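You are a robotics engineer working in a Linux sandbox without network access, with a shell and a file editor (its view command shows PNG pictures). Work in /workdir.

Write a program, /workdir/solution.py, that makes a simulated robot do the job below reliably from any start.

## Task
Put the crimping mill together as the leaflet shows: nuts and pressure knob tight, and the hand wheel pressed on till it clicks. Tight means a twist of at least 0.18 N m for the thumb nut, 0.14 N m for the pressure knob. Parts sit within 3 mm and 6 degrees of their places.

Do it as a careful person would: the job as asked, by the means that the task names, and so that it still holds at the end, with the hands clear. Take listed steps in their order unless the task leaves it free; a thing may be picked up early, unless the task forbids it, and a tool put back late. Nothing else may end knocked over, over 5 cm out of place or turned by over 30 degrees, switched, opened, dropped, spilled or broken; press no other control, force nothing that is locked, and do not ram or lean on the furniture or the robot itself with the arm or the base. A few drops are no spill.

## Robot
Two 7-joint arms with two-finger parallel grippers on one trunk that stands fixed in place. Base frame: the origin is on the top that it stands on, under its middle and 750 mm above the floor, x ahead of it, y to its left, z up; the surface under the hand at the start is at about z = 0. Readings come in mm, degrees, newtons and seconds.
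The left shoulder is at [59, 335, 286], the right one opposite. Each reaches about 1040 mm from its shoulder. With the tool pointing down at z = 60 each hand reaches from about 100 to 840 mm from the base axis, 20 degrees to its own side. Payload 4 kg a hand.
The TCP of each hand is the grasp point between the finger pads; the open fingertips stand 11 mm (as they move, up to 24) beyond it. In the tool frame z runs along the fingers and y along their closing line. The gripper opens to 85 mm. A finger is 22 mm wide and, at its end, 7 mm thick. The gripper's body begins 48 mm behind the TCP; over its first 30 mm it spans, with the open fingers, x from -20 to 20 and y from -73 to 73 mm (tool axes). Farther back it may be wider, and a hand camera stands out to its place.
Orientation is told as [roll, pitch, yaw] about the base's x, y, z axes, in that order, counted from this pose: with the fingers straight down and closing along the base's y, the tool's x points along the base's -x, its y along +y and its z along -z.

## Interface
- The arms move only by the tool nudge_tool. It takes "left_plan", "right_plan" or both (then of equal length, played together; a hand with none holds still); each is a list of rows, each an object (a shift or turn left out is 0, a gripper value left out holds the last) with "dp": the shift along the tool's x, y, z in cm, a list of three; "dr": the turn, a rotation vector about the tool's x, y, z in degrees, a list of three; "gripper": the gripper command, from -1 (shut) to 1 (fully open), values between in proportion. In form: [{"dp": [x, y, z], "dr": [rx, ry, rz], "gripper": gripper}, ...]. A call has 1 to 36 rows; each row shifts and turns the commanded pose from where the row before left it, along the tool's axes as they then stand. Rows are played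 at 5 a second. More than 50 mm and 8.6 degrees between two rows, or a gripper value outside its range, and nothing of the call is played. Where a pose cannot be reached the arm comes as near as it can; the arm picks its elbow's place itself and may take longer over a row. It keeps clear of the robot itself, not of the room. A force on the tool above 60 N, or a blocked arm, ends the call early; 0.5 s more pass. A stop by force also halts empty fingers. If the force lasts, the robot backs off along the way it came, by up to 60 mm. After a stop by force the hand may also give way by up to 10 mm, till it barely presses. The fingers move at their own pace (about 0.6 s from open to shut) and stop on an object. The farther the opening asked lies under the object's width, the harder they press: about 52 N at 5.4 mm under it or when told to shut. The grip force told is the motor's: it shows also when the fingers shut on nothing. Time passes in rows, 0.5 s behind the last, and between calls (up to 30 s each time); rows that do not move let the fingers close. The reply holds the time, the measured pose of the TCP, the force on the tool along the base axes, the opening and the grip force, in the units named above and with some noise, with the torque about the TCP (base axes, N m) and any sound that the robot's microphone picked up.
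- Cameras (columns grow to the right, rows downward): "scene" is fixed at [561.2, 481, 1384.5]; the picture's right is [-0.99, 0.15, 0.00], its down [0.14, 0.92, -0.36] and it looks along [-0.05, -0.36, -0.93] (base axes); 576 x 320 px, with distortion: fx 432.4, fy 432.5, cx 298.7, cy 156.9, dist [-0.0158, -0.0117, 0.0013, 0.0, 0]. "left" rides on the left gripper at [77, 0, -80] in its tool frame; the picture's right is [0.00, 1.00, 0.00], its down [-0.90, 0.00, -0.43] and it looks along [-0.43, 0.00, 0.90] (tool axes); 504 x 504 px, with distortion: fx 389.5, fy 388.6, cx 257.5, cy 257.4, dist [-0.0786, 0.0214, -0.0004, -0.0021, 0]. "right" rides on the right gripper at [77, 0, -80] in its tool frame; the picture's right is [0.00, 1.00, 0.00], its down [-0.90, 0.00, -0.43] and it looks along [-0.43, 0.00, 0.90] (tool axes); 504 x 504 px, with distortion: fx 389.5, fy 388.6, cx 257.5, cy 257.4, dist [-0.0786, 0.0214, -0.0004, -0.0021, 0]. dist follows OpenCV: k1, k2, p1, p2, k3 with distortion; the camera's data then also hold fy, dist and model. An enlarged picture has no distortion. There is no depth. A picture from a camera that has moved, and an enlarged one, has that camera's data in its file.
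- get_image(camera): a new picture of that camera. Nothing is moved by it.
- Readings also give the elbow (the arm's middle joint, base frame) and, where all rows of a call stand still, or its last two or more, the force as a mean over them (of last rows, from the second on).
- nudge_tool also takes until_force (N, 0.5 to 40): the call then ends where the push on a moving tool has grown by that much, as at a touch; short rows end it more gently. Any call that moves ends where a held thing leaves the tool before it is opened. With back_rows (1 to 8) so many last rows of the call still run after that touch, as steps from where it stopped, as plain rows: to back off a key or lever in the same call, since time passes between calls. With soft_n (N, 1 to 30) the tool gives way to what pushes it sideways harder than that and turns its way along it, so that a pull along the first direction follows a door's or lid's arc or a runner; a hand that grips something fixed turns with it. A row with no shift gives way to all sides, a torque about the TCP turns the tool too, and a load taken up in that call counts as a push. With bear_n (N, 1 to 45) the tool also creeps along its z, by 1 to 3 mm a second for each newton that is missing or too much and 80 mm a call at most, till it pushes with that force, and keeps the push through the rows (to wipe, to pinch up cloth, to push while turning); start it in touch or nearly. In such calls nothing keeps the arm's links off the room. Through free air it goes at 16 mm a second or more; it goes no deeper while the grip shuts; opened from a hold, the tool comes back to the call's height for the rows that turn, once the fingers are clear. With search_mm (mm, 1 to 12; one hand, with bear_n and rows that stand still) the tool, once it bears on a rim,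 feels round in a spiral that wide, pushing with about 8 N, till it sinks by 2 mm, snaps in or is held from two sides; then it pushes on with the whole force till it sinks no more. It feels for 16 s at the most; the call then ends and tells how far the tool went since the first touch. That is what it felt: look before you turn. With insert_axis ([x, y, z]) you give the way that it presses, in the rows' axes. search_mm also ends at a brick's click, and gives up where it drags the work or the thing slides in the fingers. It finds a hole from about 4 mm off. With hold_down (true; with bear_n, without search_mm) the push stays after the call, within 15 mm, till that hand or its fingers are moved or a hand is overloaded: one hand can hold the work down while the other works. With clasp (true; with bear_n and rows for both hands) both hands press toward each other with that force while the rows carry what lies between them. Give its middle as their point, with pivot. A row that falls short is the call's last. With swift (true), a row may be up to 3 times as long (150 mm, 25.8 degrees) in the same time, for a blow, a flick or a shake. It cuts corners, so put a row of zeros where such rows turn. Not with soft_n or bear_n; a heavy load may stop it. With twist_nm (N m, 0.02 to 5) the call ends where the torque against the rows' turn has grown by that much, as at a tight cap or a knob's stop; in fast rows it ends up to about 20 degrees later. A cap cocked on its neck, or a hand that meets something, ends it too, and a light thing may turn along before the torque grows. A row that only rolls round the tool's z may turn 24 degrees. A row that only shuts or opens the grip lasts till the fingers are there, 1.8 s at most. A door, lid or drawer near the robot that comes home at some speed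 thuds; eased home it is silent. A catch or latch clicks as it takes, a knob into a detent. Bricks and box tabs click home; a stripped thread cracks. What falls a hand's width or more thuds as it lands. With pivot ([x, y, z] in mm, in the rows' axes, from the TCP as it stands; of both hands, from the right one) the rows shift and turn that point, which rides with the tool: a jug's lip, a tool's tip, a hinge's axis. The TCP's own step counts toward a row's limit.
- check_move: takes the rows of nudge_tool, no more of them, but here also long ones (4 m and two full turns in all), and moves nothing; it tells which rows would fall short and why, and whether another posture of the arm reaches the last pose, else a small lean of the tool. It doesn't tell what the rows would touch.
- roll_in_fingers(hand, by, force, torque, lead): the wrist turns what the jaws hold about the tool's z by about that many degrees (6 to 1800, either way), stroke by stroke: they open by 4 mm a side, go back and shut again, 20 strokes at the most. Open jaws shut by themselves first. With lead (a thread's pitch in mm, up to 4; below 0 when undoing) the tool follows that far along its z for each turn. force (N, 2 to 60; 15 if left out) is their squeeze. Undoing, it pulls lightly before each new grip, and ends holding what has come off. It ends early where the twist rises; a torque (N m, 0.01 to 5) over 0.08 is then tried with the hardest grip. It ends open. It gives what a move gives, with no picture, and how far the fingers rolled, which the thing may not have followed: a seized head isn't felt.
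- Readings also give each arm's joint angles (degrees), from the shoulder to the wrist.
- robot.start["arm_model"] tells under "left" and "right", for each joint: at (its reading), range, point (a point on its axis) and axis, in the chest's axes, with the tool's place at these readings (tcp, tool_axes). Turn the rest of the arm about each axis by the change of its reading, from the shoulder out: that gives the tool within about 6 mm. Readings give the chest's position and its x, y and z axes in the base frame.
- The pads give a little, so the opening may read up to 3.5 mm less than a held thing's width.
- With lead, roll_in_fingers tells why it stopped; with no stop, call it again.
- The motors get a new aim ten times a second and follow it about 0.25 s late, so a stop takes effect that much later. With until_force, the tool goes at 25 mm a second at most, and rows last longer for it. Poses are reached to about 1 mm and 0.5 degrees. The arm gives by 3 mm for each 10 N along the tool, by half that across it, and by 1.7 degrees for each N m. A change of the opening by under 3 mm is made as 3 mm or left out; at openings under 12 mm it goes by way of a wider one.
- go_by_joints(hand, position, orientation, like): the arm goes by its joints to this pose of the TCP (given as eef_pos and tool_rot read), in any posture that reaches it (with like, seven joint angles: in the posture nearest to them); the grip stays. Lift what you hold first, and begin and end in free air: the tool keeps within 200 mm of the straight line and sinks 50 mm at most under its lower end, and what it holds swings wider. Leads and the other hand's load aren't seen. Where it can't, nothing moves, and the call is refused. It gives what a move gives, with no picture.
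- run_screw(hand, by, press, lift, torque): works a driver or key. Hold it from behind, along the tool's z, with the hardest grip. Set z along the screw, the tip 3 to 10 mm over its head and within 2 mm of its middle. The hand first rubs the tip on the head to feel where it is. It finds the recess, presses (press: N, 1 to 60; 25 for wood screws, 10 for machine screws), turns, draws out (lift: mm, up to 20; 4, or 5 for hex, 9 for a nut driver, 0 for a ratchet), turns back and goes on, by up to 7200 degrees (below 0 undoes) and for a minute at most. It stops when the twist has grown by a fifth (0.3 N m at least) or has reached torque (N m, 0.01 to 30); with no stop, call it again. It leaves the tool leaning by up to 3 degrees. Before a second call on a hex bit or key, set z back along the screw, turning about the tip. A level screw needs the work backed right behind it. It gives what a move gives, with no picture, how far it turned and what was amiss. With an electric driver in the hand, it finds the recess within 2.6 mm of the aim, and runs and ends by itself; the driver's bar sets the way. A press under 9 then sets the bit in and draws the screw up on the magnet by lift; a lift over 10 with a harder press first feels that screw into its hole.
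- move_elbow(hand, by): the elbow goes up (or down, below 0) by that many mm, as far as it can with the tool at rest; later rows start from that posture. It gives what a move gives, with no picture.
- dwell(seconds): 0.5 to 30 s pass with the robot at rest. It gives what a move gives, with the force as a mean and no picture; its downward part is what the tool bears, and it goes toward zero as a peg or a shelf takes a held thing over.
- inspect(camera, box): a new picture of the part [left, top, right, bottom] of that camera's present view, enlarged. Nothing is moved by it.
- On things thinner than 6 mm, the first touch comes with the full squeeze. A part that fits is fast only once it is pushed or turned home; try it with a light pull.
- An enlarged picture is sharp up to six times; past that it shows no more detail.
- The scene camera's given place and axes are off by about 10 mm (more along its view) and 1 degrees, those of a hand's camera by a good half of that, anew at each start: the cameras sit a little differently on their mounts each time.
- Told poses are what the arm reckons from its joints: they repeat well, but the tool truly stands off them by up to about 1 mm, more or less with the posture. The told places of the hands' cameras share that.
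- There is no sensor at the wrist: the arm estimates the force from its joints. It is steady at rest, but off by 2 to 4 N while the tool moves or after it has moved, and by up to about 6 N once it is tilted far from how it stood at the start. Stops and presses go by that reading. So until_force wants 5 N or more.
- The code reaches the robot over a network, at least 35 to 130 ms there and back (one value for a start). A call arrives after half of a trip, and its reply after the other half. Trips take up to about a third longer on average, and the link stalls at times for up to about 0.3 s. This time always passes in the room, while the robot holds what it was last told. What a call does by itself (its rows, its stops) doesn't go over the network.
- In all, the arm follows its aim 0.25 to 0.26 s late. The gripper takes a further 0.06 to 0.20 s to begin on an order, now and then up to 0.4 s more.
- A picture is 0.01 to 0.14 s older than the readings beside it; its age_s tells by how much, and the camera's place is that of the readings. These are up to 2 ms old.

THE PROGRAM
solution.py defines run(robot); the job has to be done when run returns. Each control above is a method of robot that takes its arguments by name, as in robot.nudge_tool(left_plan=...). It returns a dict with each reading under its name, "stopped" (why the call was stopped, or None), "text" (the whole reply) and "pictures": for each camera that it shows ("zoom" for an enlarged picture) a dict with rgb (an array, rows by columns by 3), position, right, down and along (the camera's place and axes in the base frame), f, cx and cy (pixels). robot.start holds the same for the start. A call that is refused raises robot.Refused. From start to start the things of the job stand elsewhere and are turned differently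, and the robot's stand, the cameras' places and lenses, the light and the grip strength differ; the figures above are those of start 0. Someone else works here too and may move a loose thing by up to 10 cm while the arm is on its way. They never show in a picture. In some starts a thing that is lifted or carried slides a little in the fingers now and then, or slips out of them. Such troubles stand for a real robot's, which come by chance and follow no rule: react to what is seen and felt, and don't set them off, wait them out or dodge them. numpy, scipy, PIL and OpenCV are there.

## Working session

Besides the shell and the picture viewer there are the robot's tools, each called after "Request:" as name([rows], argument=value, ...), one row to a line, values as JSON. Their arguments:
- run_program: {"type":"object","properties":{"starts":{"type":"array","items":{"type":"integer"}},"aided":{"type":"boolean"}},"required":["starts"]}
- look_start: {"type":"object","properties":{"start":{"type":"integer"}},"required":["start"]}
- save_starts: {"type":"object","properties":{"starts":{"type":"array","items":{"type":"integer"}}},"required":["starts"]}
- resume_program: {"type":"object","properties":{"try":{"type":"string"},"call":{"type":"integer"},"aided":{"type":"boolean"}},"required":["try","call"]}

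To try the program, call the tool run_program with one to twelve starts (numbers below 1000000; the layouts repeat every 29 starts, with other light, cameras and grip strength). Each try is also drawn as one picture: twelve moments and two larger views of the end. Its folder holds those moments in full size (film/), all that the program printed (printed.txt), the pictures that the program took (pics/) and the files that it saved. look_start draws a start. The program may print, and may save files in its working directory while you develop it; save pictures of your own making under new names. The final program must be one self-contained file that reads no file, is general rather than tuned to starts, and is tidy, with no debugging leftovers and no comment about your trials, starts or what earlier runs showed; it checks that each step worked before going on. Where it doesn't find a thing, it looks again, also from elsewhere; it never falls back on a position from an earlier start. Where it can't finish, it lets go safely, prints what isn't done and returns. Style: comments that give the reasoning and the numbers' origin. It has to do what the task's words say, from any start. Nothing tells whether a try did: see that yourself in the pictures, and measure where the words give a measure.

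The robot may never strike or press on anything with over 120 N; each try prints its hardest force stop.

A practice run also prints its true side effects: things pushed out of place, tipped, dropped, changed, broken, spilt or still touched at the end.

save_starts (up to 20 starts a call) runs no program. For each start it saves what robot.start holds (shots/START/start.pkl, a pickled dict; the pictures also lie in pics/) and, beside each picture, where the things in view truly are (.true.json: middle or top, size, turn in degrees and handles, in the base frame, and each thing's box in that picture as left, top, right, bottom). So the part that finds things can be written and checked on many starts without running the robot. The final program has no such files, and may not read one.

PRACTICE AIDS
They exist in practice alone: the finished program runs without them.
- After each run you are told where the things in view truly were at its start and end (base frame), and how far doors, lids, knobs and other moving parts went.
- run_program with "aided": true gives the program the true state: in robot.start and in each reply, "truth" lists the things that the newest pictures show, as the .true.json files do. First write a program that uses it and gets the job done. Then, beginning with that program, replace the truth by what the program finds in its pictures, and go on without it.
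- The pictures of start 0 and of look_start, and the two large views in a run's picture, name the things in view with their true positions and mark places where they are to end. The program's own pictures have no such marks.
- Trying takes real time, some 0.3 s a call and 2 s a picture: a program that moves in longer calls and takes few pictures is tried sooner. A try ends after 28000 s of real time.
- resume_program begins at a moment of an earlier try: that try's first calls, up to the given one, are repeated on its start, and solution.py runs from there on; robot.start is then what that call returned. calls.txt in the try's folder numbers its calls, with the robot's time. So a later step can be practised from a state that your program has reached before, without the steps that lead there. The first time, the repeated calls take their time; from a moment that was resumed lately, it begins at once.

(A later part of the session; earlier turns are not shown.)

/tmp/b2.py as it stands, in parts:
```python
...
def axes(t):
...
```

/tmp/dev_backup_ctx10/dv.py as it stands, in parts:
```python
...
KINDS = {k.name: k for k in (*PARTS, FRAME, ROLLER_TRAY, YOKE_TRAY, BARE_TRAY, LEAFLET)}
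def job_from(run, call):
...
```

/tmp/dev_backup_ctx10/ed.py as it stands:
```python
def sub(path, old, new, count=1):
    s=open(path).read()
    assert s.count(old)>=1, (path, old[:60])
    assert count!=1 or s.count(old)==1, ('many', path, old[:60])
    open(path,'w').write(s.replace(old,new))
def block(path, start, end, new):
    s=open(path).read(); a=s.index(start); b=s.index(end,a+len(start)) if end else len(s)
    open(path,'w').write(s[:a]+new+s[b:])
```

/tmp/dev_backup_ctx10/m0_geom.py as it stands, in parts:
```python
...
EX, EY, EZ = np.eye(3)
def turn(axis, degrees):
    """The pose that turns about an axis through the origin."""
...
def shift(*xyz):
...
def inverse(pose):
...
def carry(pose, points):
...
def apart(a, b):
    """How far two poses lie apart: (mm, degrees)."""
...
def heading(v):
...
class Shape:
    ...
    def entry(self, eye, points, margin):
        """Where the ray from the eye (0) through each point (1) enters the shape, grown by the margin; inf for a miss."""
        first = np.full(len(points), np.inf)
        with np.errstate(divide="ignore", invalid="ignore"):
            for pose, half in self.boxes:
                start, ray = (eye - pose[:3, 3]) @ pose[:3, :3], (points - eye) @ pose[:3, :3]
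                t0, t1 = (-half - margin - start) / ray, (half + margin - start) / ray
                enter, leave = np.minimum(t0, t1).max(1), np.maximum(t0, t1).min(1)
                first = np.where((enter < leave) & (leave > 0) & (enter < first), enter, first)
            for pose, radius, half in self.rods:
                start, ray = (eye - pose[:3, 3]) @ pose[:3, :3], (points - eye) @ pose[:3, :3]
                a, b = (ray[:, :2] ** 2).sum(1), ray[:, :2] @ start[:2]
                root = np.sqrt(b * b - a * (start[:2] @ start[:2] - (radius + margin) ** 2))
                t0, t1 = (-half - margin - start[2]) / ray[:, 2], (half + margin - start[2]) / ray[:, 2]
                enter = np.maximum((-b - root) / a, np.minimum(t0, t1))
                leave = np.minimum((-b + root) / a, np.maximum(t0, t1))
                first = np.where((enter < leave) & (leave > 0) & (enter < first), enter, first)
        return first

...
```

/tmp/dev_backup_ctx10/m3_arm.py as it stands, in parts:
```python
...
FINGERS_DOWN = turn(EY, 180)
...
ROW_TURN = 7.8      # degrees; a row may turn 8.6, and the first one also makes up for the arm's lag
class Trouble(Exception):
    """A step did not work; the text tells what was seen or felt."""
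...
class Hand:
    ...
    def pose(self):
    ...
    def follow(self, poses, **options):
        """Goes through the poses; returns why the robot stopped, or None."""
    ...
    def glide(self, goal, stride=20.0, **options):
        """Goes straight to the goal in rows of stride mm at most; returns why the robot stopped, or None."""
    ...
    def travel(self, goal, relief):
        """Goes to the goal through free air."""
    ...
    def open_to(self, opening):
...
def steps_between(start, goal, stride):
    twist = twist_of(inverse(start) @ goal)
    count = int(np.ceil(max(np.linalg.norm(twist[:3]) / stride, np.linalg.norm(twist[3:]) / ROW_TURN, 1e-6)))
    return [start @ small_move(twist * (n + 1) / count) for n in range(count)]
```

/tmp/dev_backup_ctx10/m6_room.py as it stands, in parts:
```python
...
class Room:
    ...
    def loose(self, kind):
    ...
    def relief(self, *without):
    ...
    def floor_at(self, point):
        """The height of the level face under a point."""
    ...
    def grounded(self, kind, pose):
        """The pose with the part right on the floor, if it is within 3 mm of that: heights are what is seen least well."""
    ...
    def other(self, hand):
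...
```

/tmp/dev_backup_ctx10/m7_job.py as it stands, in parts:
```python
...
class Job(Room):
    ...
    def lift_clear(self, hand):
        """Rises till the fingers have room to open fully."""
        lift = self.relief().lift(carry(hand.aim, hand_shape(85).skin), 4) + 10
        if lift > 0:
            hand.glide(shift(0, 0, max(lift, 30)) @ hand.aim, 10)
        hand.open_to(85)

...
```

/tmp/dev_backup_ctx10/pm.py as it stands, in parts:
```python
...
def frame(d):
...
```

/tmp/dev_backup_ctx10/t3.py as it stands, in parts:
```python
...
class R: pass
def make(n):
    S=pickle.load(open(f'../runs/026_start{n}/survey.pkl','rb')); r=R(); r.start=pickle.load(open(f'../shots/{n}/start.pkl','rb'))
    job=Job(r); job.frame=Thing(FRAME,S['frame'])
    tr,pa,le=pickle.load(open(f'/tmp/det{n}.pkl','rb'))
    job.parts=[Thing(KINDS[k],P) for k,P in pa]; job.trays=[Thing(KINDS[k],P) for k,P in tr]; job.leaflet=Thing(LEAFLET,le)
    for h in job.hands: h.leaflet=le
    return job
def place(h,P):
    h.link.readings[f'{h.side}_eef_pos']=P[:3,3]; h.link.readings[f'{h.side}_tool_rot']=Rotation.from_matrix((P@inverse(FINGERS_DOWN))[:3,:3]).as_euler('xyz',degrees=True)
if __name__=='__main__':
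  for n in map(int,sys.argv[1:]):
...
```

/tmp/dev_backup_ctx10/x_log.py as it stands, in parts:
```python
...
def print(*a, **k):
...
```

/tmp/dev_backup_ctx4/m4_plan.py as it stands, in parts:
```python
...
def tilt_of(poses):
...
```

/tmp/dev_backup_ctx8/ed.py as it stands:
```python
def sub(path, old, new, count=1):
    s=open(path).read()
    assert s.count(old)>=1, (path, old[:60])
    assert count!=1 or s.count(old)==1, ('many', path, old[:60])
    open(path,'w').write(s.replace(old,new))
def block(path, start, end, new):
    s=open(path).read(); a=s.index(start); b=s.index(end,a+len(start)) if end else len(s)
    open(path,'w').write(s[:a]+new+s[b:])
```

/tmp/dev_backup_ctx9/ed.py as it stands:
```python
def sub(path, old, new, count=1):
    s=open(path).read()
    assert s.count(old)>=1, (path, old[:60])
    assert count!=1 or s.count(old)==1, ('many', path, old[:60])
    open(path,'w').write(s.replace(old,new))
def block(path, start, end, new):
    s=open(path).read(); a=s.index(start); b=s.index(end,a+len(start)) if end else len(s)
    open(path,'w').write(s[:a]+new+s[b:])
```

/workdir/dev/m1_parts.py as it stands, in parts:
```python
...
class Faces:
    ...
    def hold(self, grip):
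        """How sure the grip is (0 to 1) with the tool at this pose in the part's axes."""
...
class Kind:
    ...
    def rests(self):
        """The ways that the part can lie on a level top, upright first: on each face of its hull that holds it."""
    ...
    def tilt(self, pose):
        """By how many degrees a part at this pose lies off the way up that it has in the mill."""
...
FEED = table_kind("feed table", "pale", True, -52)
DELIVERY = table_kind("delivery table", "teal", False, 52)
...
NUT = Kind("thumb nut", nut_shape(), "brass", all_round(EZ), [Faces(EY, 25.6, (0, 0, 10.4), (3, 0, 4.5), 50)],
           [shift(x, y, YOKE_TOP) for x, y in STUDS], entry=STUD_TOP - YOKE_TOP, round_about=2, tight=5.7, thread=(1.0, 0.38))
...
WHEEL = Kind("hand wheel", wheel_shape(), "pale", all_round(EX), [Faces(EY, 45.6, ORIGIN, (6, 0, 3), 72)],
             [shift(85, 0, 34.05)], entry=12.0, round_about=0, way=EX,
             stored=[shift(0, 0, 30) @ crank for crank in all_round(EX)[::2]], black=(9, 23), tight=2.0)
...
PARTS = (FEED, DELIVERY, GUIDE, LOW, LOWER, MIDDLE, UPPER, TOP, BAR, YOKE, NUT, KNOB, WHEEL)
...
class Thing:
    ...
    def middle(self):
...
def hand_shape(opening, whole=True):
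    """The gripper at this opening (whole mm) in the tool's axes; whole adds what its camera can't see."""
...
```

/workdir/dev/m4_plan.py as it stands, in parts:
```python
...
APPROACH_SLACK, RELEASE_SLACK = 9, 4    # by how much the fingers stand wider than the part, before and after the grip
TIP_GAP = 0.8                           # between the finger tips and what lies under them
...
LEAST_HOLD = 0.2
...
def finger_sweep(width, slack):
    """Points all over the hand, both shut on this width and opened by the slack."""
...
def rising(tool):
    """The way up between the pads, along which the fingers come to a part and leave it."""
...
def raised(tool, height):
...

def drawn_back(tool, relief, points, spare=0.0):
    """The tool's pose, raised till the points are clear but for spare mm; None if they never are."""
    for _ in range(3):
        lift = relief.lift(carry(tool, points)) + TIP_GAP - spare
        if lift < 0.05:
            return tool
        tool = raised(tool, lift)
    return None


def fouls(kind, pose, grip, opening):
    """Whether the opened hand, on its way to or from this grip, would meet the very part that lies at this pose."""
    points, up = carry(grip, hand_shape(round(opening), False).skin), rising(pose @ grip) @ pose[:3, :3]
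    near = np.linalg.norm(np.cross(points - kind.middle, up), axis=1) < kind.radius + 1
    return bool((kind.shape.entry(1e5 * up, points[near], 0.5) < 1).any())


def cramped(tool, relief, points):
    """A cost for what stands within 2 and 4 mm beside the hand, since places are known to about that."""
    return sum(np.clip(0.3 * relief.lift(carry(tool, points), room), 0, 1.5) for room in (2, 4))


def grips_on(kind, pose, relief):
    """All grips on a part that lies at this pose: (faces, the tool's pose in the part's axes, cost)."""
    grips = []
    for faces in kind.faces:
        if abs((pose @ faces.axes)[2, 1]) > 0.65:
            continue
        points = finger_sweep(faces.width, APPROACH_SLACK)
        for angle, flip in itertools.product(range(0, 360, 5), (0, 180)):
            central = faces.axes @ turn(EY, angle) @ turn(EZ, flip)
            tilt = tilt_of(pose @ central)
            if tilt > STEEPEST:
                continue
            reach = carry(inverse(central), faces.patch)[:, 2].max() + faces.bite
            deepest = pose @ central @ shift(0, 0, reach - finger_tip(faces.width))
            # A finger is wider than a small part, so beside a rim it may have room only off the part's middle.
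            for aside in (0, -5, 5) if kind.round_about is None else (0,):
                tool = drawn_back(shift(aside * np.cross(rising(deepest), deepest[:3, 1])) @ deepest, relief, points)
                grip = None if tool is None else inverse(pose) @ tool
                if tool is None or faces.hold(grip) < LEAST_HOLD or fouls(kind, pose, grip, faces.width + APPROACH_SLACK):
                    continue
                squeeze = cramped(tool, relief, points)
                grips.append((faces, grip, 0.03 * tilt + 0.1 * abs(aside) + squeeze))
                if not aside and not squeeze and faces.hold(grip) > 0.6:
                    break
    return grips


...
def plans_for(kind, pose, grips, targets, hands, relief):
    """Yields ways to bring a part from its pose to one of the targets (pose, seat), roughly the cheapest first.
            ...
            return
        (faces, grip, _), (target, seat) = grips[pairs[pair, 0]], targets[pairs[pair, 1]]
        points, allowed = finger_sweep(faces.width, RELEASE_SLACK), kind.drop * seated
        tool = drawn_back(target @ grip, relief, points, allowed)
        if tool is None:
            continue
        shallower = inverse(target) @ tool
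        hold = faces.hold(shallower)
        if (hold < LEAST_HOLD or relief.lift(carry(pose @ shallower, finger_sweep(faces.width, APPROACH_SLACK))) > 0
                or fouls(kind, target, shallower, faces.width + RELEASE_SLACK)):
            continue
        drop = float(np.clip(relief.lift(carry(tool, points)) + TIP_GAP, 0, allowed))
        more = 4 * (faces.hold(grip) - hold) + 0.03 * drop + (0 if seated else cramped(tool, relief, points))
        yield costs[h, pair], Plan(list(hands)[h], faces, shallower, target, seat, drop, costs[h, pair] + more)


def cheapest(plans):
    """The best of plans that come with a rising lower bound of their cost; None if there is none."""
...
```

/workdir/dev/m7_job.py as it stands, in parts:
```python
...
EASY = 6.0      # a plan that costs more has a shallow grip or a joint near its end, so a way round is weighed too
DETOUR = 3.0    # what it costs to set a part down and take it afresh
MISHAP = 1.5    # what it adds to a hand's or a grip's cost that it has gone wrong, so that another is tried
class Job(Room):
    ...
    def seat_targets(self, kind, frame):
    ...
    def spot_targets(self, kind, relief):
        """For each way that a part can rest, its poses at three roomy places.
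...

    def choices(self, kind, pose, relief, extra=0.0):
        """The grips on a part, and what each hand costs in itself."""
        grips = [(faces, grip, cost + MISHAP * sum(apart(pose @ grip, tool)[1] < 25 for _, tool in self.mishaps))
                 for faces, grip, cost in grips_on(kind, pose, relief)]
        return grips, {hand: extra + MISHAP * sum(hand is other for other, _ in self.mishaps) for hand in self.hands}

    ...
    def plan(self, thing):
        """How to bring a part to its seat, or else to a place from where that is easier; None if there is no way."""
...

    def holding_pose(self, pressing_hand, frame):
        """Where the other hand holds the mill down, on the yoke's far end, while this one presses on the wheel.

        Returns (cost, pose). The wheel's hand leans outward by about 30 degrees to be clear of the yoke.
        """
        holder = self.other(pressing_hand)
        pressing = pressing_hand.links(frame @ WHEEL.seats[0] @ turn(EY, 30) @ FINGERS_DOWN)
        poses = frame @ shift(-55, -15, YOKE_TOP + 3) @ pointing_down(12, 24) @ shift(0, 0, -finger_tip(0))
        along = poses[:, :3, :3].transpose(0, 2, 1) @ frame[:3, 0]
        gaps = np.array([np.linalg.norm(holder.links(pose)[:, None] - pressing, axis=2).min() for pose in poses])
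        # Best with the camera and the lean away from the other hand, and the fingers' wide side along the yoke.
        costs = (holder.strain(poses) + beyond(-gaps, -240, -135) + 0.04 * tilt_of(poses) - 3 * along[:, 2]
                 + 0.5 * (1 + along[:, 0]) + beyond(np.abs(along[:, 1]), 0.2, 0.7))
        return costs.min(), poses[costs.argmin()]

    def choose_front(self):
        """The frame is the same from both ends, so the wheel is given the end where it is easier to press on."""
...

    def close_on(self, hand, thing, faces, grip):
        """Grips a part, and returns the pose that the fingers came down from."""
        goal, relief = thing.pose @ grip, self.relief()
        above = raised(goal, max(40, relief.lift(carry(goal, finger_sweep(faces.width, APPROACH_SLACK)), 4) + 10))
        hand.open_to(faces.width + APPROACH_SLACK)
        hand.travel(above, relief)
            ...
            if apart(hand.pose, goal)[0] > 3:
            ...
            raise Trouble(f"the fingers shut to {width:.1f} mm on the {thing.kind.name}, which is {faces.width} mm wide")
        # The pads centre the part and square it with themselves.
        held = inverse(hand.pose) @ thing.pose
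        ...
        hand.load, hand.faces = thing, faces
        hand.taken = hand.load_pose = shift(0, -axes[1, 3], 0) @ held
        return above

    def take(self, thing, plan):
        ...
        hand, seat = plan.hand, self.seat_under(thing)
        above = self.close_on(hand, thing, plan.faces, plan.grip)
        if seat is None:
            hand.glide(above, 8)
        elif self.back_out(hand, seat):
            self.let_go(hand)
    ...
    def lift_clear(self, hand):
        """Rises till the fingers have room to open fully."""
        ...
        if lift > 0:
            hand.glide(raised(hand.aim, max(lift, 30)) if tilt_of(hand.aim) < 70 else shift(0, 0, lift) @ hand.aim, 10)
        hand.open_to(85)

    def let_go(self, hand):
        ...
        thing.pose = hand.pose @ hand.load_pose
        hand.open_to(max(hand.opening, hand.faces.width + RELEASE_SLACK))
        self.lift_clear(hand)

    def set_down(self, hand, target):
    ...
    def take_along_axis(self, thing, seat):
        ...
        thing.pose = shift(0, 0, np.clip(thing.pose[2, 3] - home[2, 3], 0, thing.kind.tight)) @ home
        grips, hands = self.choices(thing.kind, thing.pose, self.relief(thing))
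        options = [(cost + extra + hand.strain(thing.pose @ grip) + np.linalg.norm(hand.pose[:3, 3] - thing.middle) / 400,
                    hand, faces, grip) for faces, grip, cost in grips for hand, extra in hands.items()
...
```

```bash
cd /workdir/dev; export OMP_NUM_THREADS=1; python3 - <<'EOF'
from dv import *
for k in PARTS: print(k.name, [(round(k.tilt(r)), round(carry(r,k.shape.skin)[:,2].max())) for r in k.rests])
EOF
(time python3 t3.py 0 1 2 13) 2>&1 | cut -c1-900
```

```text
feed table [(0, 41), (74, 94), (74, 94), (77, 50), (77, 50), (180, 41)]
delivery table [(0, 41), (74, 94), (77, 50), (180, 41)]
paper guide [(0, 20), (90, 8), (90, 38), (180, 20)]
low bearing [(0, 12), (90, 28), (90, 19), (180, 12)]
lower roller [(8, 29)]
middle bearing [(0, 27), (90, 28), (90, 19)]
upper roller [(8, 29)]
top bearing [(0, 18), (90, 28), (90, 19), (180, 18)]
pressure bar [(0, 8), (90, 28)]
yoke [(0, 8), (90, 56), (180, 8)]
thumb nut [(0, 14), (44, 24), (90, 25), (180, 14)]
pressure knob [(0, 34), (59, 35), (90, 33), (180, 34)]
hand wheel [(7, 45), (64, 31), (90, 28), (39, 43), (24, 47)]
== layout 0
   high viewpoints 166
   frame [433.47 -97.15] heading -22 [np.float64(1.5), np.float64(-0.1)] 2s
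   feed  r1.6; deliv r0.8; paper r2.4; paper r6.5[0: 35>35 h0.6]; low b r0.9; low b r0.9; lower r1.0; middl r1.5; middl r3.0[0: 15>15 h1.0]; upper r0.6; top b r1.3; top b r1.5; press r0.5; yoke r0.6; thumb r1.6; thumb l5.7[0: 35>35 h1.0]; press l5.5[5: 30>25 h1.0]; hand  r4.6[1: 22>15 h0.8] 16s
== layout 1
   high viewpoints 145
   frame [445.17 -22.89] heading 99 [np.float64(-0.2), np.float64(3.5)] 2s
   feed  l2.7; deliv l0.4; paper r0.7; paper r7.0[67: 47>20 h0.4]; low b r1.1; low b r2.1; lower r1.2; middl r0.7; middl r0.7; upper r1.1; top b r1.2; top b r1.6; press l0.8; yoke l1.2; thumb l0.5; thumb l3.9[0: 15>15 h1.0]; press l0.9; hand  l2.0 16s
== layout 2
   high viewpoints 132
   frame [476.52 -14.  ] heading -160 [np.float64(0.1), np.float64(-0.2)] 2s
   feed  l1.6; deliv l0.9; paper r0.8; paper PARK r23.6[90: 15>15 h0.4]; paper PARK r11.4[90: 40>50 h0.3]; paper r0.3; low b r0.9; low b r1.2; lower r1.1; middl r0.5; middl r1.3; upper r0.9; top b r1.0; top b r2.4; press r0.6; yoke r0.6; thumb r1.3; thumb r3.4[7: 7>0 h1.0]; press r4.3[0: 0>0 h1.0]; hand  r3.3[0: 18>31 h1.0] 31s
== layout 13
   high viewpoints 105
   frame [530.14  -2.16] heading 5 [np.float64(0.2), np.float64(2.5)] 1s
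   feed  l2.9; deliv l0.8; paper r0.8; paper PARK l21.1[90: 0>0 h0.5]; paper PARK l10.1[90: 55>35 h0.3]; paper l0.3; low b r1.1; low b r0.8; lower r1.1; middl r0.5; middl r0.8; upper r0.8; top b r1.4; top b r2.8; press l0.7; yoke l0.8; thumb l0.8; thumb l1.5; press l0.7; hand  l2.6 32s

real	1m34.814s
user	1m30.548s
sys	0m0.737s
```

```bash
cd /workdir/dev; export OMP_NUM_THREADS=1; cat > /tmp/e2.py <<'EOF'
from ed import *
p='m4_plan.py'
sub(p,'''def drawn_back(tool, relief, points, spare=0.0):
    """The tool's pose, raised till the points are clear but for spare mm; None if they never are."""
    for _ in range(3):
        lift = relief.lift(carry(tool, points)) + TIP_GAP - spare
''','''def drawn_back(tool, relief, points, spare=0.0, room=0):
    """The tool's pose, raised till the points are clear of all within room mm, but for spare mm; None if they never are."""
    for _ in range(3):
        lift = relief.lift(carry(tool, points), room) + TIP_GAP - spare
''')
sub(p,'''            # A finger is wider than a small part, so beside a rim it may have room only off the part's middle.
            for aside in (0, -5, 5) if kind.round_about is None else (0,):
                tool = drawn_back(shift(aside * np.cross(rising(deepest), deepest[:3, 1])) @ deepest, relief, points)
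''','''            # A finger is wider than a small part, so beside a rim it may have room only higher up or off the middle.
            for aside, room in ((0, 0), (0, 4), (-5, 0), (5, 0))[:4 if kind.round_about is None else 2]:
                tool = drawn_back(shift(aside * np.cross(rising(deepest), deepest[:3, 1])) @ deepest, relief, points, room=room)
''')
sub(p,'''                if not aside and not squeeze and faces.hold(grip) > 0.6:
''','''                if not (aside or room or squeeze):
''')
EOF
cp /tmp/e2.py ./_e.py; python3 _e.py; cat > t4.py <<'EOF'
# offline: recover a part that lies in any rest at a random free place
from t3 import *
def story(job,t,k):
    line=[]
    for step in range(5):
        t0=time.time(); p=job.plan(t)
        if not p: line.append(f'NONE tilt {k.tilt(t.pose):.0f}'); break
        line.append(f"{'SEAT' if p.seat is not None else 'park%.0f'%k.tilt(p.target)} {p.hand.side[0]}{p.cost:.1f} w{p.faces.width} [{tilt_of(t.pose@p.grip):.0f}>{tilt_of(p.target@p.grip):.0f} h{p.faces.hold(p.grip):.1f}] {time.time()-t0:.0f}s")
        place(p.hand,shift(0,0,40)@p.target@p.grip); place(job.other(p.hand),job.other(p.hand).rest)
        if p.seat is not None: break
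        t.pose=p.target; t.set_down=True
    return '; '.join(line)
if __name__=='__main__':
  rng=np.random.default_rng(int(sys.argv[1])); k=KINDS[sys.argv[2]]
  for n in map(int,sys.argv[3:]):
    job=make(n); job.choose_front()
    t=job.loose(k)[0]; home=t.pose
    print('== layout',n,'spots',[np.round(s[0][:2,3]) for s in job.spot_targets(k,job.relief(t))[0][::max(1,len(job.spot_targets(k,job.relief(t))[0])//3)]],flush=True)
    for rest in [r for r in k.rests[1:] if rng.random()<0.4 or k.tilt(r)>170]:
        for h in job.hands: place(h,h.rest)
        for _ in range(200):
            s=rng.random(); xy=home[:2,3]*s+job.frame.pose[:2,3]*(1-s)+rng.normal(0,30,2)
            P=shift(*xy,job.floor_at((*xy,0)))@turn(EZ,rng.uniform(0,360))@rest
            if job.relief(t).lift(carry(P,k.shape.skin))<1: break
        t.pose=P; t.set_down=False
        print(f'  {k.tilt(P):.0f} at {t.middle.round()}:',story(job,t,k),flush=True)
EOF
(python3 t4.py 1 "feed table" 0 1 2 13 > /tmp/a.txt 2>&1 &  python3 t4.py 2 "delivery table" 10 15 19 21 24 26 > /tmp/b.txt 2>&1; wait) ; cat /tmp/a.txt /tmp/b.txt | cut -c1-250
```

```text
== layout 0 spots [array([445.,  65.]), array([290., -70.]), array([240., 225.])]
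  77 at [363.  27.  21.]: park77 l42.4 w6 [16>16 h0.9] 22s; NONE tilt 77
  180 at [370.  32.  21.]: park74 l13.4 w34 [55>51 h0.8] 44s; SEAT l3.1 w50 [54>20 h1.0] 1s
== layout 1 spots [array([ 305., -160.]), array([290., -60.]), array([ 560., -150.])]
  77 at [488. -11.  35.]: park77 r41.8 w6 [13>13 h1.0] 20s; NONE tilt 77
  180 at [514. 195.  26.]: park74 r14.1 w34 [55>51 h0.3] 45s; SEAT r3.1 w50 [54>20 h1.0] 1s
== layout 2 spots [array([330., -65.]), array([330., -65.]), array([ 430., -185.])]
  74 at [469.  -6.  56.]: park74 l8.4 w34 [1>1 h0.8] 27s; SEAT r4.4 w50 [54>20 h1.0] 1s
  77 at [435. 131.  21.]: park77 l41.8 w6 [13>13 h1.0] 18s; NONE tilt 77
  180 at [461.  -1.  35.]: park74 r13.9 w34 [50>56 h0.8] 47s; SEAT r3.9 w50 [54>20 h1.0] 1s
== layout 13 spots [array([375., -20.]), array([375., -20.]), array([380., 100.])]
  180 at [559. 125.  21.]: park74 r19.9 w34 [55>51 h0.2] 42s; SEAT l3.8 w50 [54>20 h1.0] 1s
Traceback (most recent call last):
  File "m3_arm.py", line 25, in call
    reply = getattr(self.robot, control)(**arguments)
            ~~~~~~~^^^^^^^^^^^^^^^^^^^^^
AttributeError: 'R' object has no attribute 'nudge_tool'

During handling of the above exception, another exception occurred:

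Traceback (most recent call last):
  File "/workdir/dev/t4.py", line 16, in <module>
    job=make(n); job.choose_front()
                 ~~~~~~~~~~~~~~~~^^
  File "m7_job.py", line 106, in choose_front
    wheel = self.find(WHEEL)[0]
            ~~~~~~~~~^^^^^^^
  File "m7_job.py", line 121, in find
    self.seek(kind)
    ~~~~~~~~~^^^^^^
  File "m6_room.py", line 300, in seek
    views = self.views_over(place, distance)
  File "m6_room.py", line 111, in views_over
    self.go_over(hand, place, distance)
    ~~~~~~~~~~~~^^^^^^^^^^^^^^^^^^^^^^^
  File "m6_room.py", line 98, in go_over
    self.make_way_for(hand)
    ~~~~~~~~~~~~~~~~~^^^^^^
  File "m6_room.py", line 86, in make_way_for
    idle.go_home(self.relief())
    ~~~~~~~~~~~~^^^^^^^^^^^^^^^
  File "m3_arm.py", line 244, in go_home
    self.head_for(self.rest, relief)
    ~~~~~~~~~~~~~^^^^^^^^^^^^^^^^^^^
  File "m3_arm.py", line 225, in head_for
    stopped = self.follow(leg)
  File "m3_arm.py", line 206, in follow
    reply = self.nudge([{"dp": (t[:3] / 10).tolist(), "dr": t[3:].tolist()} for t in twists] + [{}], **options)
  File "m3_arm.py", line 197, in nudge
    return self.call("nudge_tool", **{f"{self.side}_plan": rows}, **options)
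           ~~~~~~~~~^^^^^^^^^^^^^^^^^^^^^^^^^^^^^^^^^^^^^^^^^^^^^^^^^^^^^^^^
  File "m3_arm.py", line 189, in call
    reply = self.link.call(control, **arguments)
  File "m3_arm.py", line 26, in call
    except self.robot.Refused as refusal:
           ^^^^^^^^^^^^^^^^^^
AttributeError: 'R' object has no attribute 'Refused'
```

```bash
cd /workdir/dev; export OMP_NUM_THREADS=1; cat > _e.py <<'EOF'
from ed import *
p='m4_plan.py'
block(p,'def fouls(','def cramped(','''def way_out(kind, pose, tool, opening):
    """From where the opened hand can rise past the very part that it grips at this pose.

    That is where it stands, or else 30 mm back along its fingers; None if neither will do.
    """
    def fouls(tool, way):
        points, way = carry(inverse(pose) @ tool, hand_shape(round(opening), False).skin), way @ pose[:3, :3]
        near = np.linalg.norm(np.cross(points - kind.middle, way), axis=1) < kind.radius + 1
        return (kind.shape.entry(1e5 * way, points[near], 0.5) < 1).any()

    if not fouls(tool, rising(tool)):
        return tool
    back = tool @ shift(0, 0, -30)
    return None if fouls(tool, -tool[:3, 2]) or fouls(back, rising(back)) else back


def has_room(kind, pose, tool, width, slack, relief, spare=0.0):
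    """Whether the hand can come to this grip and leave it, opened by the slack."""
    out = way_out(kind, pose, tool, width + slack)
    return out is not None and all(relief.lift(carry(place, finger_sweep(width, slack))) <= spare for place in (tool, out))


''')
sub(p,'''                grip = None if tool is None else inverse(pose) @ tool
                if tool is None or faces.hold(grip) < LEAST_HOLD or fouls(kind, pose, grip, faces.width + APPROACH_SLACK):
                    continue
                squeeze = cramped(tool, relief, points)
                grips.append((faces, grip, 0.03 * tilt + 0.1 * abs(aside) + squeeze))
''','''                if (tool is None or faces.hold(inverse(pose) @ tool) < LEAST_HOLD
                        or not has_room(kind, pose, tool, faces.width, APPROACH_SLACK, relief)):
                    continue
                squeeze = cramped(tool, relief, points)
                grips.append((faces, inverse(pose) @ tool, 0.03 * tilt + 0.1 * abs(aside) + squeeze))
''')
sub(p,'''        if (hold < LEAST_HOLD or relief.lift(carry(pose @ shallower, finger_sweep(faces.width, APPROACH_SLACK))) > 0
                or fouls(kind, target, shallower, faces.width + RELEASE_SLACK)):
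            continue
''','''        if not (hold >= LEAST_HOLD and has_room(kind, target, tool, faces.width, RELEASE_SLACK, relief, allowed)
                and has_room(kind, pose, pose @ shallower, faces.width, APPROACH_SLACK, relief)):
            continue
''')
p='m7_job.py'
block(p,'    def close_on(','        # The pads centre','''    def way_up(self, thing, tool, opening):
        """Poses from the tool's at a part to one from where the opened hand is free to go any way."""
        out = way_out(thing.kind, thing.pose, tool, opening)
        out = tool if out is None else out
        lift = self.relief().lift(carry(out, hand_shape(round(opening)).skin), 4) + 10
        return [tool, out, raised(out, max(lift, 35))]

    def close_on(self, hand, thing, faces, grip):
        """Grips a part."""
        goal, out, above = self.way_up(thing, thing.pose @ grip, faces.width + APPROACH_SLACK)
        hand.open_to(faces.width + APPROACH_SLACK)
        hand.travel(above, self.relief())
        if hand.follow(steps_between(above, out, 5) + steps_between(out, goal, 5), until_force=8):
            if apart(hand.pose, goal)[0] > 3:
                hand.follow([out] * int(hand.pose[2, 3] < out[2, 3]) + steps_between(out, above, 20))
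                raise Trouble(f"the fingers met something on their way down to the {thing.kind.name}")
            hand.glide(shift(0, 0, TIP_GAP) @ hand.aim)
        hand.open_to(0)
        width = hand.opening
        if not max(faces.width - 4.5, 1) < width < faces.width + 2:
            hand.open_to(max(width, faces.width) + APPROACH_SLACK)
            hand.follow([out] + steps_between(out, above, 20))
            raise Trouble(f"the fingers shut to {width:.1f} mm on the {thing.kind.name}, which is {faces.width} mm wide")
''')
sub(p,'''        hand.taken = hand.load_pose = shift(0, -axes[1, 3], 0) @ held
        return above
''','''        hand.taken = hand.load_pose = shift(0, -axes[1, 3], 0) @ held
''')
sub(p,'''        above = self.close_on(hand, thing, plan.faces, plan.grip)
        if seat is None:
            hand.glide(above, 8)
''','''        self.close_on(hand, thing, plan.faces, plan.grip)
        if seat is None:
            hand.glide(raised(hand.aim, 40), 8)
''')
sub(p,'''            hand.glide(raised(hand.aim, max(lift, 30)) if tilt_of(hand.aim) < 70 else shift(0, 0, lift) @ hand.aim, 10)
''','''            hand.glide(shift(0, 0, max(lift, 30)) @ hand.aim, 10)
''')
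sub(p,'''        hand.open_to(max(hand.opening, hand.faces.width + RELEASE_SLACK))
        self.lift_clear(hand)
''','''        opening = max(hand.opening, hand.faces.width + RELEASE_SLACK)
        hand.open_to(opening)
        here, out, above = self.way_up(thing, hand.aim, opening)
        hand.follow(steps_between(here, out, 10) + steps_between(out, above, 10))
        self.lift_clear(hand)
''')
sub('m3_arm.py','''    count = int(np.ceil(max(np.linalg.norm(twist[:3]) / stride, np.linalg.norm(twist[3:]) / ROW_TURN, 1e-6)))
''','''    count = int(np.ceil(max(np.linalg.norm(twist[:3]) / stride, np.linalg.norm(twist[3:]) / ROW_TURN, 1e-6)))
''')
sub('t4.py','job=make(n); job.choose_front()','job=make(n)\n    if job.loose(WHEEL): job.choose_front()')
sub('t4.py',"rng.random()<0.4 or k.tilt(r)>170","rng.random()<0.4 or k.tilt(r)>76")
EOF
python3 _e.py; (python3 t4.py 1 "feed table" 0 1 > /tmp/a.txt 2>&1 &  python3 t4.py 2 "delivery table" 10 15 19  > /tmp/b.txt 2>&1; wait) ; cat /tmp/a.txt /tmp/b.txt | cut -c1-250
```

```text
== layout 0 spots [array([445.,  65.]), array([290., -70.]), array([240., 225.])]
  77 at [363.  27.  21.]: park74 l10.9 w6 [46>47 h1.0] 83s; SEAT l2.9 w50 [54>20 h1.0] 2s
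  77 at [370.  32.  21.]: park74 l11.6 w6 [46>47 h1.0] 56s; SEAT r4.5 w50 [44>30 h1.0] 2s
  180 at [315. 132.  26.]: park74 r13.7 w34 [50>56 h0.8] 70s; SEAT l3.9 w50 [54>20 h1.0] 2s
== layout 1 spots [array([ 305., -160.]), array([290., -60.]), array([ 560., -150.])]
  77 at [499. -30.  35.]: park74 l11.2 w6 [46>47 h1.0] 46s; SEAT r3.5 w50 [54>20 h1.0] 2s
  77 at [514. 195.  26.]: park74 r11.5 w6 [46>47 h1.0] 82s; SEAT r2.9 w50 [54>20 h1.0] 2s
  180 at [520. -21.  35.]: park74 r12.9 w34 [50>56 h0.8] 70s; SEAT r3.1 w50 [54>20 h1.0] 2s
Traceback (most recent call last):
  File "/workdir/dev/t4.py", line 18, in <module>
    t=job.loose(k)[0]; home=t.pose
      ~~~~~~~~~~~~^^^
IndexError: list index out of range
```

```bash
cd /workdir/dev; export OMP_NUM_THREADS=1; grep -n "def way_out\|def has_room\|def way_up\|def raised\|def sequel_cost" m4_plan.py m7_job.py
sed -i 's/    t=job.loose(k)\[0\]; home=t.pose/    if not job.loose(k): continue\n    t=job.loose(k)[0]; home=t.pose/' t4.py
python3 - <<'EOF' 2>&1 | cut -c1-150 | head -45
from t4 import *
import cProfile,pstats
job=make(0); k=FEED; t=job.loose(k)[0]
for h in job.hands: place(h,h.rest)
t.pose=shift(370,60,0)@turn(EZ,40)@k.rests[-1]
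pr=cProfile.Profile(); pr.enable(); p=job.plan(t); pr.disable()
print(p.cost,k.tilt(p.target))
pstats.Stats(pr).sort_stats('cumtime').print_stats(22)
EOF
```

```text
m4_plan.py:61:def raised(tool, height):
m4_plan.py:75:def way_out(kind, pose, tool, opening):
m4_plan.py:91:def has_room(kind, pose, tool, width, slack, relief, spare=0.0):
m7_job.py:55:    def sequel_cost(self, kind, pose, spots, relief):
m7_job.py:158:    def way_up(self, thing, tool, opening):
14.052278529758519 74.05460409906561
         17312128 function calls (17289994 primitive calls) in 84.249 seconds

   Ordered by: cumulative time
   List reduced from 229 to 22 due to restriction <22>

   ncalls  tottime  percall  cumtime  percall filename:lineno(function)
        1    0.002    0.002   84.249   84.249 m7_job.py:67(plan)
       63    0.007    0.000   79.589    1.263 m7_job.py:42(choices)
       63    0.833    0.013   79.579    1.263 m4_plan.py:102(grips_on)
       33    0.003    0.000   78.812    2.388 m7_job.py:55(sequel_cost)
    26311    0.055    0.000   52.389    0.002 m4_plan.py:91(has_room)
    26311    0.135    0.000   47.193    0.002 m4_plan.py:75(way_out)
    45356    2.859    0.000   46.524    0.001 m4_plan.py:80(fouls)
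       34    0.001    0.000   44.991    1.323 m7_job.py:48(direct_plan)
    45378    9.289    0.000   36.728    0.001 m0_geom.py:201(entry)
   741490   29.757    0.000   29.757    0.000 {method 'reduce' of 'numpy.ufunc' objects}
    87888    0.775    0.000   18.887    0.000 m4_plan.py:27(lift)
    87888    4.776    0.000   17.790    0.000 m4_plan.py:19(heights)
    34703    0.096    0.000   15.168    0.000 m4_plan.py:65(drawn_back)
   237756    0.142    0.000   13.852    0.000 {method 'max' of 'numpy.ndarray' objects}
   136218    0.076    0.000   13.479    0.000 {method 'min' of 'numpy.ndarray' objects}
    87911    6.915    0.000   12.981    0.000 m4_plan.py:15(cells)
   201533    7.892    0.000    7.938    0.000 m0_geom.py:36(carry)
```

```bash
cd /workdir/dev; export OMP_NUM_THREADS=1; cat > _e.py <<'EOF'
from ed import *
sub('m0_geom.py','''                start, ray = (eye - pose[:3, 3]) @ pose[:3, :3], (points - eye) @ pose[:3, :3]
                t0, t1 = (-half - margin - start) / ray, (half + margin - start) / ray
                enter, leave = np.minimum(t0, t1).max(1), np.maximum(t0, t1).min(1)
''','''                start, ray = (eye - pose[:3, 3]) @ pose[:3, :3], pose[:3, :3].T @ (points - eye).T
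                t0, t1 = (-half - margin - start)[:, None] / ray, (half + margin - start)[:, None] / ray
                enter, leave = np.minimum(t0, t1).max(0), np.maximum(t0, t1).min(0)
''')
p='m4_plan.py'
sub(p,'''                if (tool is None or faces.hold(inverse(pose) @ tool) < LEAST_HOLD
                        or not has_room(kind, pose, tool, faces.width, APPROACH_SLACK, relief)):
                    continue
                squeeze = cramped(tool, relief, points)
                grips.append((faces, inverse(pose) @ tool, 0.03 * tilt + 0.1 * abs(aside) + squeeze))
''','''                if tool is None or faces.hold(inverse(pose) @ tool) < LEAST_HOLD:
                    continue
                squeeze = cramped(tool, relief, points)
                if has_room(kind, pose, tool, faces.width, APPROACH_SLACK, relief):
                    grips.append((faces, inverse(pose) @ tool, 0.03 * tilt + 0.1 * abs(aside) + squeeze))
''')
p='m7_job.py'
block(p,'    def choices(','    def holding_pose(','''    def grips(self, kind, pose, relief):
        return [(faces, grip, cost + MISHAP * sum(apart(pose @ grip, tool)[1] < 25 for _, tool in self.mishaps))
                for faces, grip, cost in grips_on(kind, pose, relief)]

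    def hand_costs(self, extra=0.0):
        return {hand: extra + MISHAP * sum(hand is other for other, _ in self.mishaps) for hand in self.hands}

    def direct_plan(self, kind, pose, grips, relief):
        hands = self.hand_costs()
        for hand in hands:
            hands[hand] += np.linalg.norm(hand.pose[:2, 3] - pose[:2, 3]) / 600
            hands[hand] += self.holding_pose(hand, self.frame.pose)[0] if kind is WHEEL else 0
        return cheapest(plans_for(kind, pose, grips, self.seat_targets(kind, self.frame.pose), hands, relief))

    def sequel_cost(self, kind, pose, spots, relief):
        """What it costs to get a part on from a pose: to its seat, or else nearer to upright, which counts as not easy."""
        grips, hands = self.grips(kind, pose, relief), self.hand_costs(DETOUR + EASY)
        plan = self.direct_plan(kind, pose, grips, relief)
        if plan:
            return plan.cost
        for rest, alike in zip(kind.rests, spots):
            plan = kind.tilt(rest) < kind.tilt(pose) - 20 and cheapest(plans_for(kind, pose, grips, alike, hands, relief))
            if plan:
                return plan.cost + kind.tilt(rest) / 10
        return None

    def plan(self, thing):
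        """How to bring a part to its seat, or else to a place from where that is easier; None if there is no way."""
        kind, pose, relief = thing.kind, self.grounded(thing.kind, thing.pose), self.relief(thing)
        grips, hands = self.grips(kind, pose, relief), self.hand_costs(DETOUR)
        best = self.direct_plan(kind, pose, grips, relief)
        # What could roll away or topple is set down only if nothing else will do.
        if best and (best.cost < EASY + 4 * thing.set_down or kind.round_about is not None and kind is not NUT):
            return best
        spots, ways = self.spot_targets(kind, relief), []
        for rest, alike in zip(kind.rests, spots):
            plans = filter(None, (cheapest(plans_for(kind, pose, grips, [spot], hands, relief)) for spot in alike))
            # Turning a part upright later costs 1 for each 30 degrees at the least, in the tool's tilt.
            ways += sorted(((plan.cost + kind.tilt(rest) / 30, plan) for plan in plans), key=lambda way: way[0])[:10]
        for bound, plan in sorted(ways, key=lambda way: way[0]):
            if best and bound > best.cost:
                break
            sequel = self.sequel_cost(kind, plan.target, spots, relief)
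            # With no way on from there, the part must at least come nearer to upright, or once lie more freely.
            if sequel is not None or kind.tilt(plan.target) < kind.tilt(pose) + (-20 if thing.set_down else 20):
                plan.cost += 30 + kind.tilt(plan.target) / 10 if sequel is None else sequel
                best = plan if not best or plan.cost < best.cost else best
        return best

''')
sub(p,'''        grips, hands = self.choices(thing.kind, thing.pose, self.relief(thing))
''','''        grips, hands = self.grips(thing.kind, thing.pose, self.relief(thing)), self.hand_costs()
''')
EOF
python3 _e.py; grep -n "choices" m*.py x_*.py;  (python3 t4.py 1 "feed table" 2 13 > /tmp/a.txt 2>&1 &  python3 t4.py 2 "delivery table" 10 15 19 21 24 26  > /tmp/b.txt 2>&1; wait) ; cat /tmp/a.txt /tmp/b.txt | cut -c1-250
```

```text
== layout 2 spots [array([330., -65.]), array([330., -65.]), array([ 430., -185.])]
  77 at [473.   8.  35.]: park74 r12.1 w6 [46>47 h1.0] 13s; SEAT l4.2 w50 [49>25 h1.0] 1s
  77 at [316. 144.  26.]: park74 l11.3 w6 [51>43 h1.0] 12s; SEAT l3.0 w50 [49>25 h1.0] 1s
  180 at [330. 163.  26.]: park74 r13.7 w34 [50>56 h0.8] 15s; SEAT r4.1 w50 [54>20 h1.0] 1s
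== layout 13 spots [array([375., -20.]), array([375., -20.]), array([380., 100.])]
  77 at [551.  77.  35.]: park74 r13.2 w6 [51>43 h0.4] 10s; SEAT l4.0 w50 [44>30 h1.0] 1s
  77 at [583. 244.  26.]: park74 l11.9 w6 [46>47 h1.0] 12s; SEAT l4.1 w50 [54>20 h1.0] 1s
  180 at [526.  69.  35.]: park74 l14.4 w34 [50>56 h0.8] 15s; SEAT l4.1 w50 [54>20 h1.0] 1s
Traceback (most recent call last):
  File "/workdir/dev/t4.py", line 16, in <module>
    job=make(n)
  File "/workdir/dev/t3.py", line 9, in make
    tr,pa,le=pickle.load(open(f'/tmp/det{n}.pkl','rb'))
    ^^^^^^^^
ValueError: too many values to unpack (expected 3)
```

```bash
cd /workdir/dev; export OMP_NUM_THREADS=1; cat > _e.py <<'EOF'
from ed import *
sub('t3.py','def make(n):\n','def make(n):\n    if n>=58: return job_from(glob.glob(f"../runs/0[2-9]?_start{n}")[0].split("/")[-1],None)\n')
sub('t3.py',"""def place(h,P):
    h.link.readings[f'{h.side}_eef_pos']=P[:3,3]; h.link.readings[f'{h.side}_tool_rot']=Rotation.from_matrix((P@inverse(FINGERS_DOWN))[:3,:3]).as_euler('xyz',degrees=True)
""","")
EOF
python3 _e.py; (python3 t4.py 1 "feed table" 62 64 68 73 > /tmp/a.txt 2>&1 &  python3 t4.py 2 "delivery table" 74 77 80 59  > /tmp/b.txt 2>&1; wait) ; cat /tmp/a.txt /tmp/b.txt | cut -c1-250
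```

```text
== layout 62 spots [array([465.,  70.]), array([465.,  70.]), array([255., 230.])]
  77 at [440.   6.  35.]: park74 l12.1 w6 [42>52 h1.0] 11s; SEAT r4.3 w50 [44>30 h1.0] 1s
  77 at [314. 117.  26.]: park74 r12.1 w6 [51>43 h1.0] 11s; SEAT r3.9 w50 [54>20 h1.0] 0s
  180 at [378.  35.  21.]: park74 l14.6 w34 [55>51 h0.8] 16s; SEAT l4.4 w50 [54>20 h1.0] 1s
== layout 64 spots [array([ 425., -130.]), array([ 430., -275.]), array([595., 145.])]
  77 at [ 549. -146.   35.]: park74 r11.8 w6 [46>47 h1.0] 13s; SEAT r3.4 w50 [54>20 h1.0] 1s
  77 at [598. -65.  21.]: park74 r12.4 w6 [42>52 h1.0] 13s; SEAT r3.7 w50 [54>20 h1.0] 1s
  180 at [ 552. -167.   35.]: park74 r12.5 w34 [50>56 h0.8] 17s; SEAT r3.0 w50 [54>20 h1.0] 1s
== layout 68 spots [array([610., -95.]), array([405., -95.]), array([620., 100.])]
  74 at [494.  44.  56.]: park74 l7.8 w34 [1>1 h0.8] 9s; SEAT l3.0 w50 [44>30 h1.0] 1s
  74 at [573. 134.  42.]: park0 l8.6 w50 [24>50 h0.7] 14s; SEAT l0.1 w50 [0>0 h1.0] 1s
  77 at [476.  49.  35.]: park74 l12.1 w6 [42>52 h0.8] 10s; SEAT l3.2 w50 [44>30 h1.0] 0s
  77 at [530.  20.  35.]: park77 l42.6 w4 [13>13 h0.8] 7s; park74 r10.4 w6 [46>47 h1.0] 10s; SEAT l4.3 w50 [44>30 h1.0] 0s
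  180 at [468.  39.  35.]: park180 l25.9 w4 [0>0 h0.8] 10s; park180 l25.8 w4 [0>0 h0.8] 14s; park180 l25.8 w4 [0>0 h0.8] 17s; park180 l25.8 w4 [0>0 h0.8] 14s; park180 l25.8 w4 [0>0 h0.8] 17s
== layout 73 spots [array([295.,  40.]), array([410., 165.]), array([360., -45.])]
  74 at [479.  23.  56.]: park74 l7.5 w34 [1>1 h0.8] 12s; SEAT l2.9 w50 [49>25 h1.0] 1s
  77 at [501.  42.  35.]: park77 l42.6 w4 [13>13 h0.8] 7s; park74 r10.8 w6 [46>47 h1.0] 13s; SEAT l3.8 w50 [54>20 h1.0] 1s
  77 at [570. -12.  35.]: park74 r11.5 w6 [42>52 h1.0] 11s; SEAT l4.1 w50 [54>20 h1.0] 1s
  180 at [647. 217.  26.]: park74 r14.2 w34 [50>56 h0.8] 24s; SEAT r4.5 w50 [49>25 h1.0] 1s
== layout 74 spots [array([ 440., -185.]), array([ 440., -185.]), array([300., -65.])]
  74 at [511.  44.  56.]: SEAT l3.7 w50 [54>20 h1.0] 1s
  77 at [470. -15.  35.]: park180 r37.5 w4 [53>50 h0.7] 9s; park180 l27.2 w34 [0>0 h0.8] 12s; park180 r26.8 w4 [0>0 h0.8] 13s; park74 r13.1 w34 [50>56 h0.8] 13s; SEAT r3.5 w50 [49>25 h1.0] 1s
  180 at [472.  35.  35.]: park180 l27.2 w4 [0>0 h0.8] 9s; park74 r14.1 w34 [50>56 h0.8] 13s; SEAT r3.5 w50 [49>25 h1.0] 1s
== layout 77 spots [array([ 445., -220.]), array([305., -85.]), array([450.,  85.])]
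  77 at [398.  70.  21.]: park74 l14.1 w6 [42>52 h0.8] 8s; SEAT l3.0 w50 [54>20 h1.0] 1s
  180 at [ 406. -108.   35.]: park180 r26.0 w4 [0>0 h0.8] 14s; park74 l12.9 w34 [50>56 h0.8] 15s; SEAT l3.1 w50 [49>25 h1.0] 1s
== layout 80 spots [array([ 625., -175.]), array([635., -15.]), array([595., 245.])]
  77 at [486. -67.  35.]: park77 l41.8 w6 [13>13 h1.0] 6s; park180 r30.9 w4 [53>50 h0.8] 7s; park180 r25.8 w4 [0>0 h0.8] 13s; park180 r25.6 w4 [0>0 h0.8] 10s; park180 r25.6 w4 [0>0 h0.8] 11s
  180 at [590. 196.  26.]: park74 l12.9 w34 [50>56 h0.8] 13s; SEAT l2.9 w50 [54>20 h1.0] 0s
== layout 59 spots [array([ 560., -150.]), array([ 350., -175.]), array([ 450., -170.])]
  74 at [599. 205.  47.]: SEAT l3.6 w50 [54>20 h1.0] 1s
  77 at [594. 190.  26.]: park74 l11.2 w6 [51>43 h1.0] 9s; SEAT r4.1 w50 [44>30 h1.0] 1s
  180 at [483. -11.  35.]: park180 l25.9 w4 [0>0 h0.8] 9s; park180 l25.8 w34 [0>0 h0.8] 11s; park180 l25.7 w34 [0>0 h0.8] 11s; park180 l25.7 w34 [0>0 h0.8] 11s; park180 l25.7 w34 [0>0 h0.8] 11s
```

```bash
cd /workdir/dev; export OMP_NUM_THREADS=1; python3 - <<'EOF' 2>&1 | cut -c1-200 | head -60
from t4 import *
job=make(59); job.choose_front(); k=DELIVERY; t=job.loose(k)[0]
for h in job.hands: place(h,h.rest)
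import itertools
for yaw in (0,45,90,135):
    t.pose=shift(483,-11,14)@turn(EZ,yaw)@k.rests[-1]; t.set_down=False
    p=job.plan(t); print(yaw,'first',k.tilt(p.target),p.cost,p.target[:3,3],heading(p.target[:3,0]))
    if k.tilt(p.target)>170: break
t.pose=p.target; t.set_down=True
relief=job.relief(t); spots=job.spot_targets(k,relief); grips=job.grips(k,t.pose,relief)
print('seq',job.sequel_cost(k,t.pose,spots,relief))
for rest,alike in zip(k.rests,spots):
    plans=[cheapest(plans_for(k,t.pose,grips,[s],job.hand_costs(3),relief)) for s in alike]
    print(round(k.tilt(rest)),[(round(p.cost,1), job.sequel_cost(k,p.target,spots,relief)) for p in plans if p] if k.tilt(rest)<170 else '')
EOF
```

```text
0 first 179.99983793585977 26.40183769185988 [ 350. -175.   41.] 180.0
seq 22.49520042494582
0 []
74 [(np.float64(12.3), np.float64(4.147012063336846)), (np.float64(9.3), np.float64(7.283798394578321)), (np.float64(9.1), np.float64(4.883899977530977)), (np.float64(12.8), np.float64(4.8889663944049
77 []
180 
```

```bash
cd /workdir/dev; export OMP_NUM_THREADS=1; python3 - <<'EOF' 2>&1 | cut -c1-260 | head -60
from t4 import *
job=make(59); job.choose_front(); k=DELIVERY; t=job.loose(k)[0]
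for h in job.hands: place(h,h.rest)
for yaw in (20,70,110,160):
  t.pose=shift(483,-11,14)@turn(EZ,yaw)@k.rests[-1]; t.set_down=False
  for step in range(2):
    p=job.plan(t); print(yaw,step,round(k.tilt(p.target)),round(p.cost,1),p.target[:3,3],round(heading(p.target[:3,0])))
    if k.tilt(p.target)<170: break
    place(p.hand,shift(0,0,40)@p.target@p.grip); place(job.other(p.hand),job.other(p.hand).rest)
    before=t.pose; t.pose=p.target; t.set_down=True
  else:
    for pose in (before, job.grounded(k,before)):
        relief=job.relief(t); spots=job.spot_targets(k,relief); grips=job.grips(k,pose,relief)
        print(pose[2,3],'seq',job.sequel_cost(k,pose,spots,relief), len(grips))
    break
EOF
```

```text
20 0 180 26.4 [ 350. -175.   41.] 180
20 1 74 14.0 [ 569.86 -167.07   36.54] 120
70 0 180 26.3 [ 350. -175.   41.] 180
70 1 74 14.0 [ 569.86 -167.07   36.54] 120
110 0 180 26.3 [ 350. -175.   41.] 180
110 1 74 14.0 [ 569.86 -167.07   36.54] 120
160 0 180 25.9 [ 560. -150.   41.] 180
160 1 180 25.7 [ 560. -150.   41.] 180
41.00009600433594 seq 21.866551643402303 217
41.00009600433594 seq 21.866551643402303 217
```

```bash
cd /workdir/dev; export OMP_NUM_THREADS=1; python3 - <<'EOF' 2>&1 | cut -c1-460 | head -60
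from t4 import *
job=make(59); job.choose_front(); k=DELIVERY; t=job.loose(k)[0]
for h in job.hands: place(h,h.rest)
t.pose=shift(483,-11,14)@turn(EZ,160)@k.rests[-1]; t.set_down=False
p=job.plan(t); t.pose=p.target; t.set_down=True
print(t.pose, job.grounded(k,t.pose), job.floor_at(t.middle))
for pose in (t.pose, job.grounded(k,t.pose)):
  relief=job.relief(t); spots=job.spot_targets(k,relief); grips=job.grips(k,pose,relief)
  for rest,alike in zip(k.rests,spots):
    plans=[cheapest(plans_for(k,pose,grips,[s],job.hand_costs(3),relief)) for s in alike]
    print(round(k.tilt(rest)),[(round(float(p.cost),1), p.target[:2,3].round(), job.sequel_cost(k,p.target,spots,relief)) for p in plans if p] if k.tilt(rest)<170 else '')
EOF
```

```text
[[  -1.    0.    0.  560.]
 [   0.    1.    0. -150.]
 [  -0.    0.   -1.   41.]
 [   0.    0.    0.    1.]] [[  -1.    0.    0.  560.]
 [   0.    1.    0. -150.]
 [  -0.    0.   -1.   41.]
 [   0.    0.    0.    1.]] 0.0
0 []
74 []
77 [(8.4, array([ 540., -150.]), None), (8.1, array([ 570., -133.]), None), (11.1, array([ 360., -158.]), None), (13.0, array([ 433., -180.]), None)]
180 
0 []
74 []
77 [(8.4, array([ 540., -150.]), None), (8.1, array([ 570., -133.]), None), (11.1, array([ 360., -158.]), None), (13.0, array([ 433., -180.]), None)]
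180 
```

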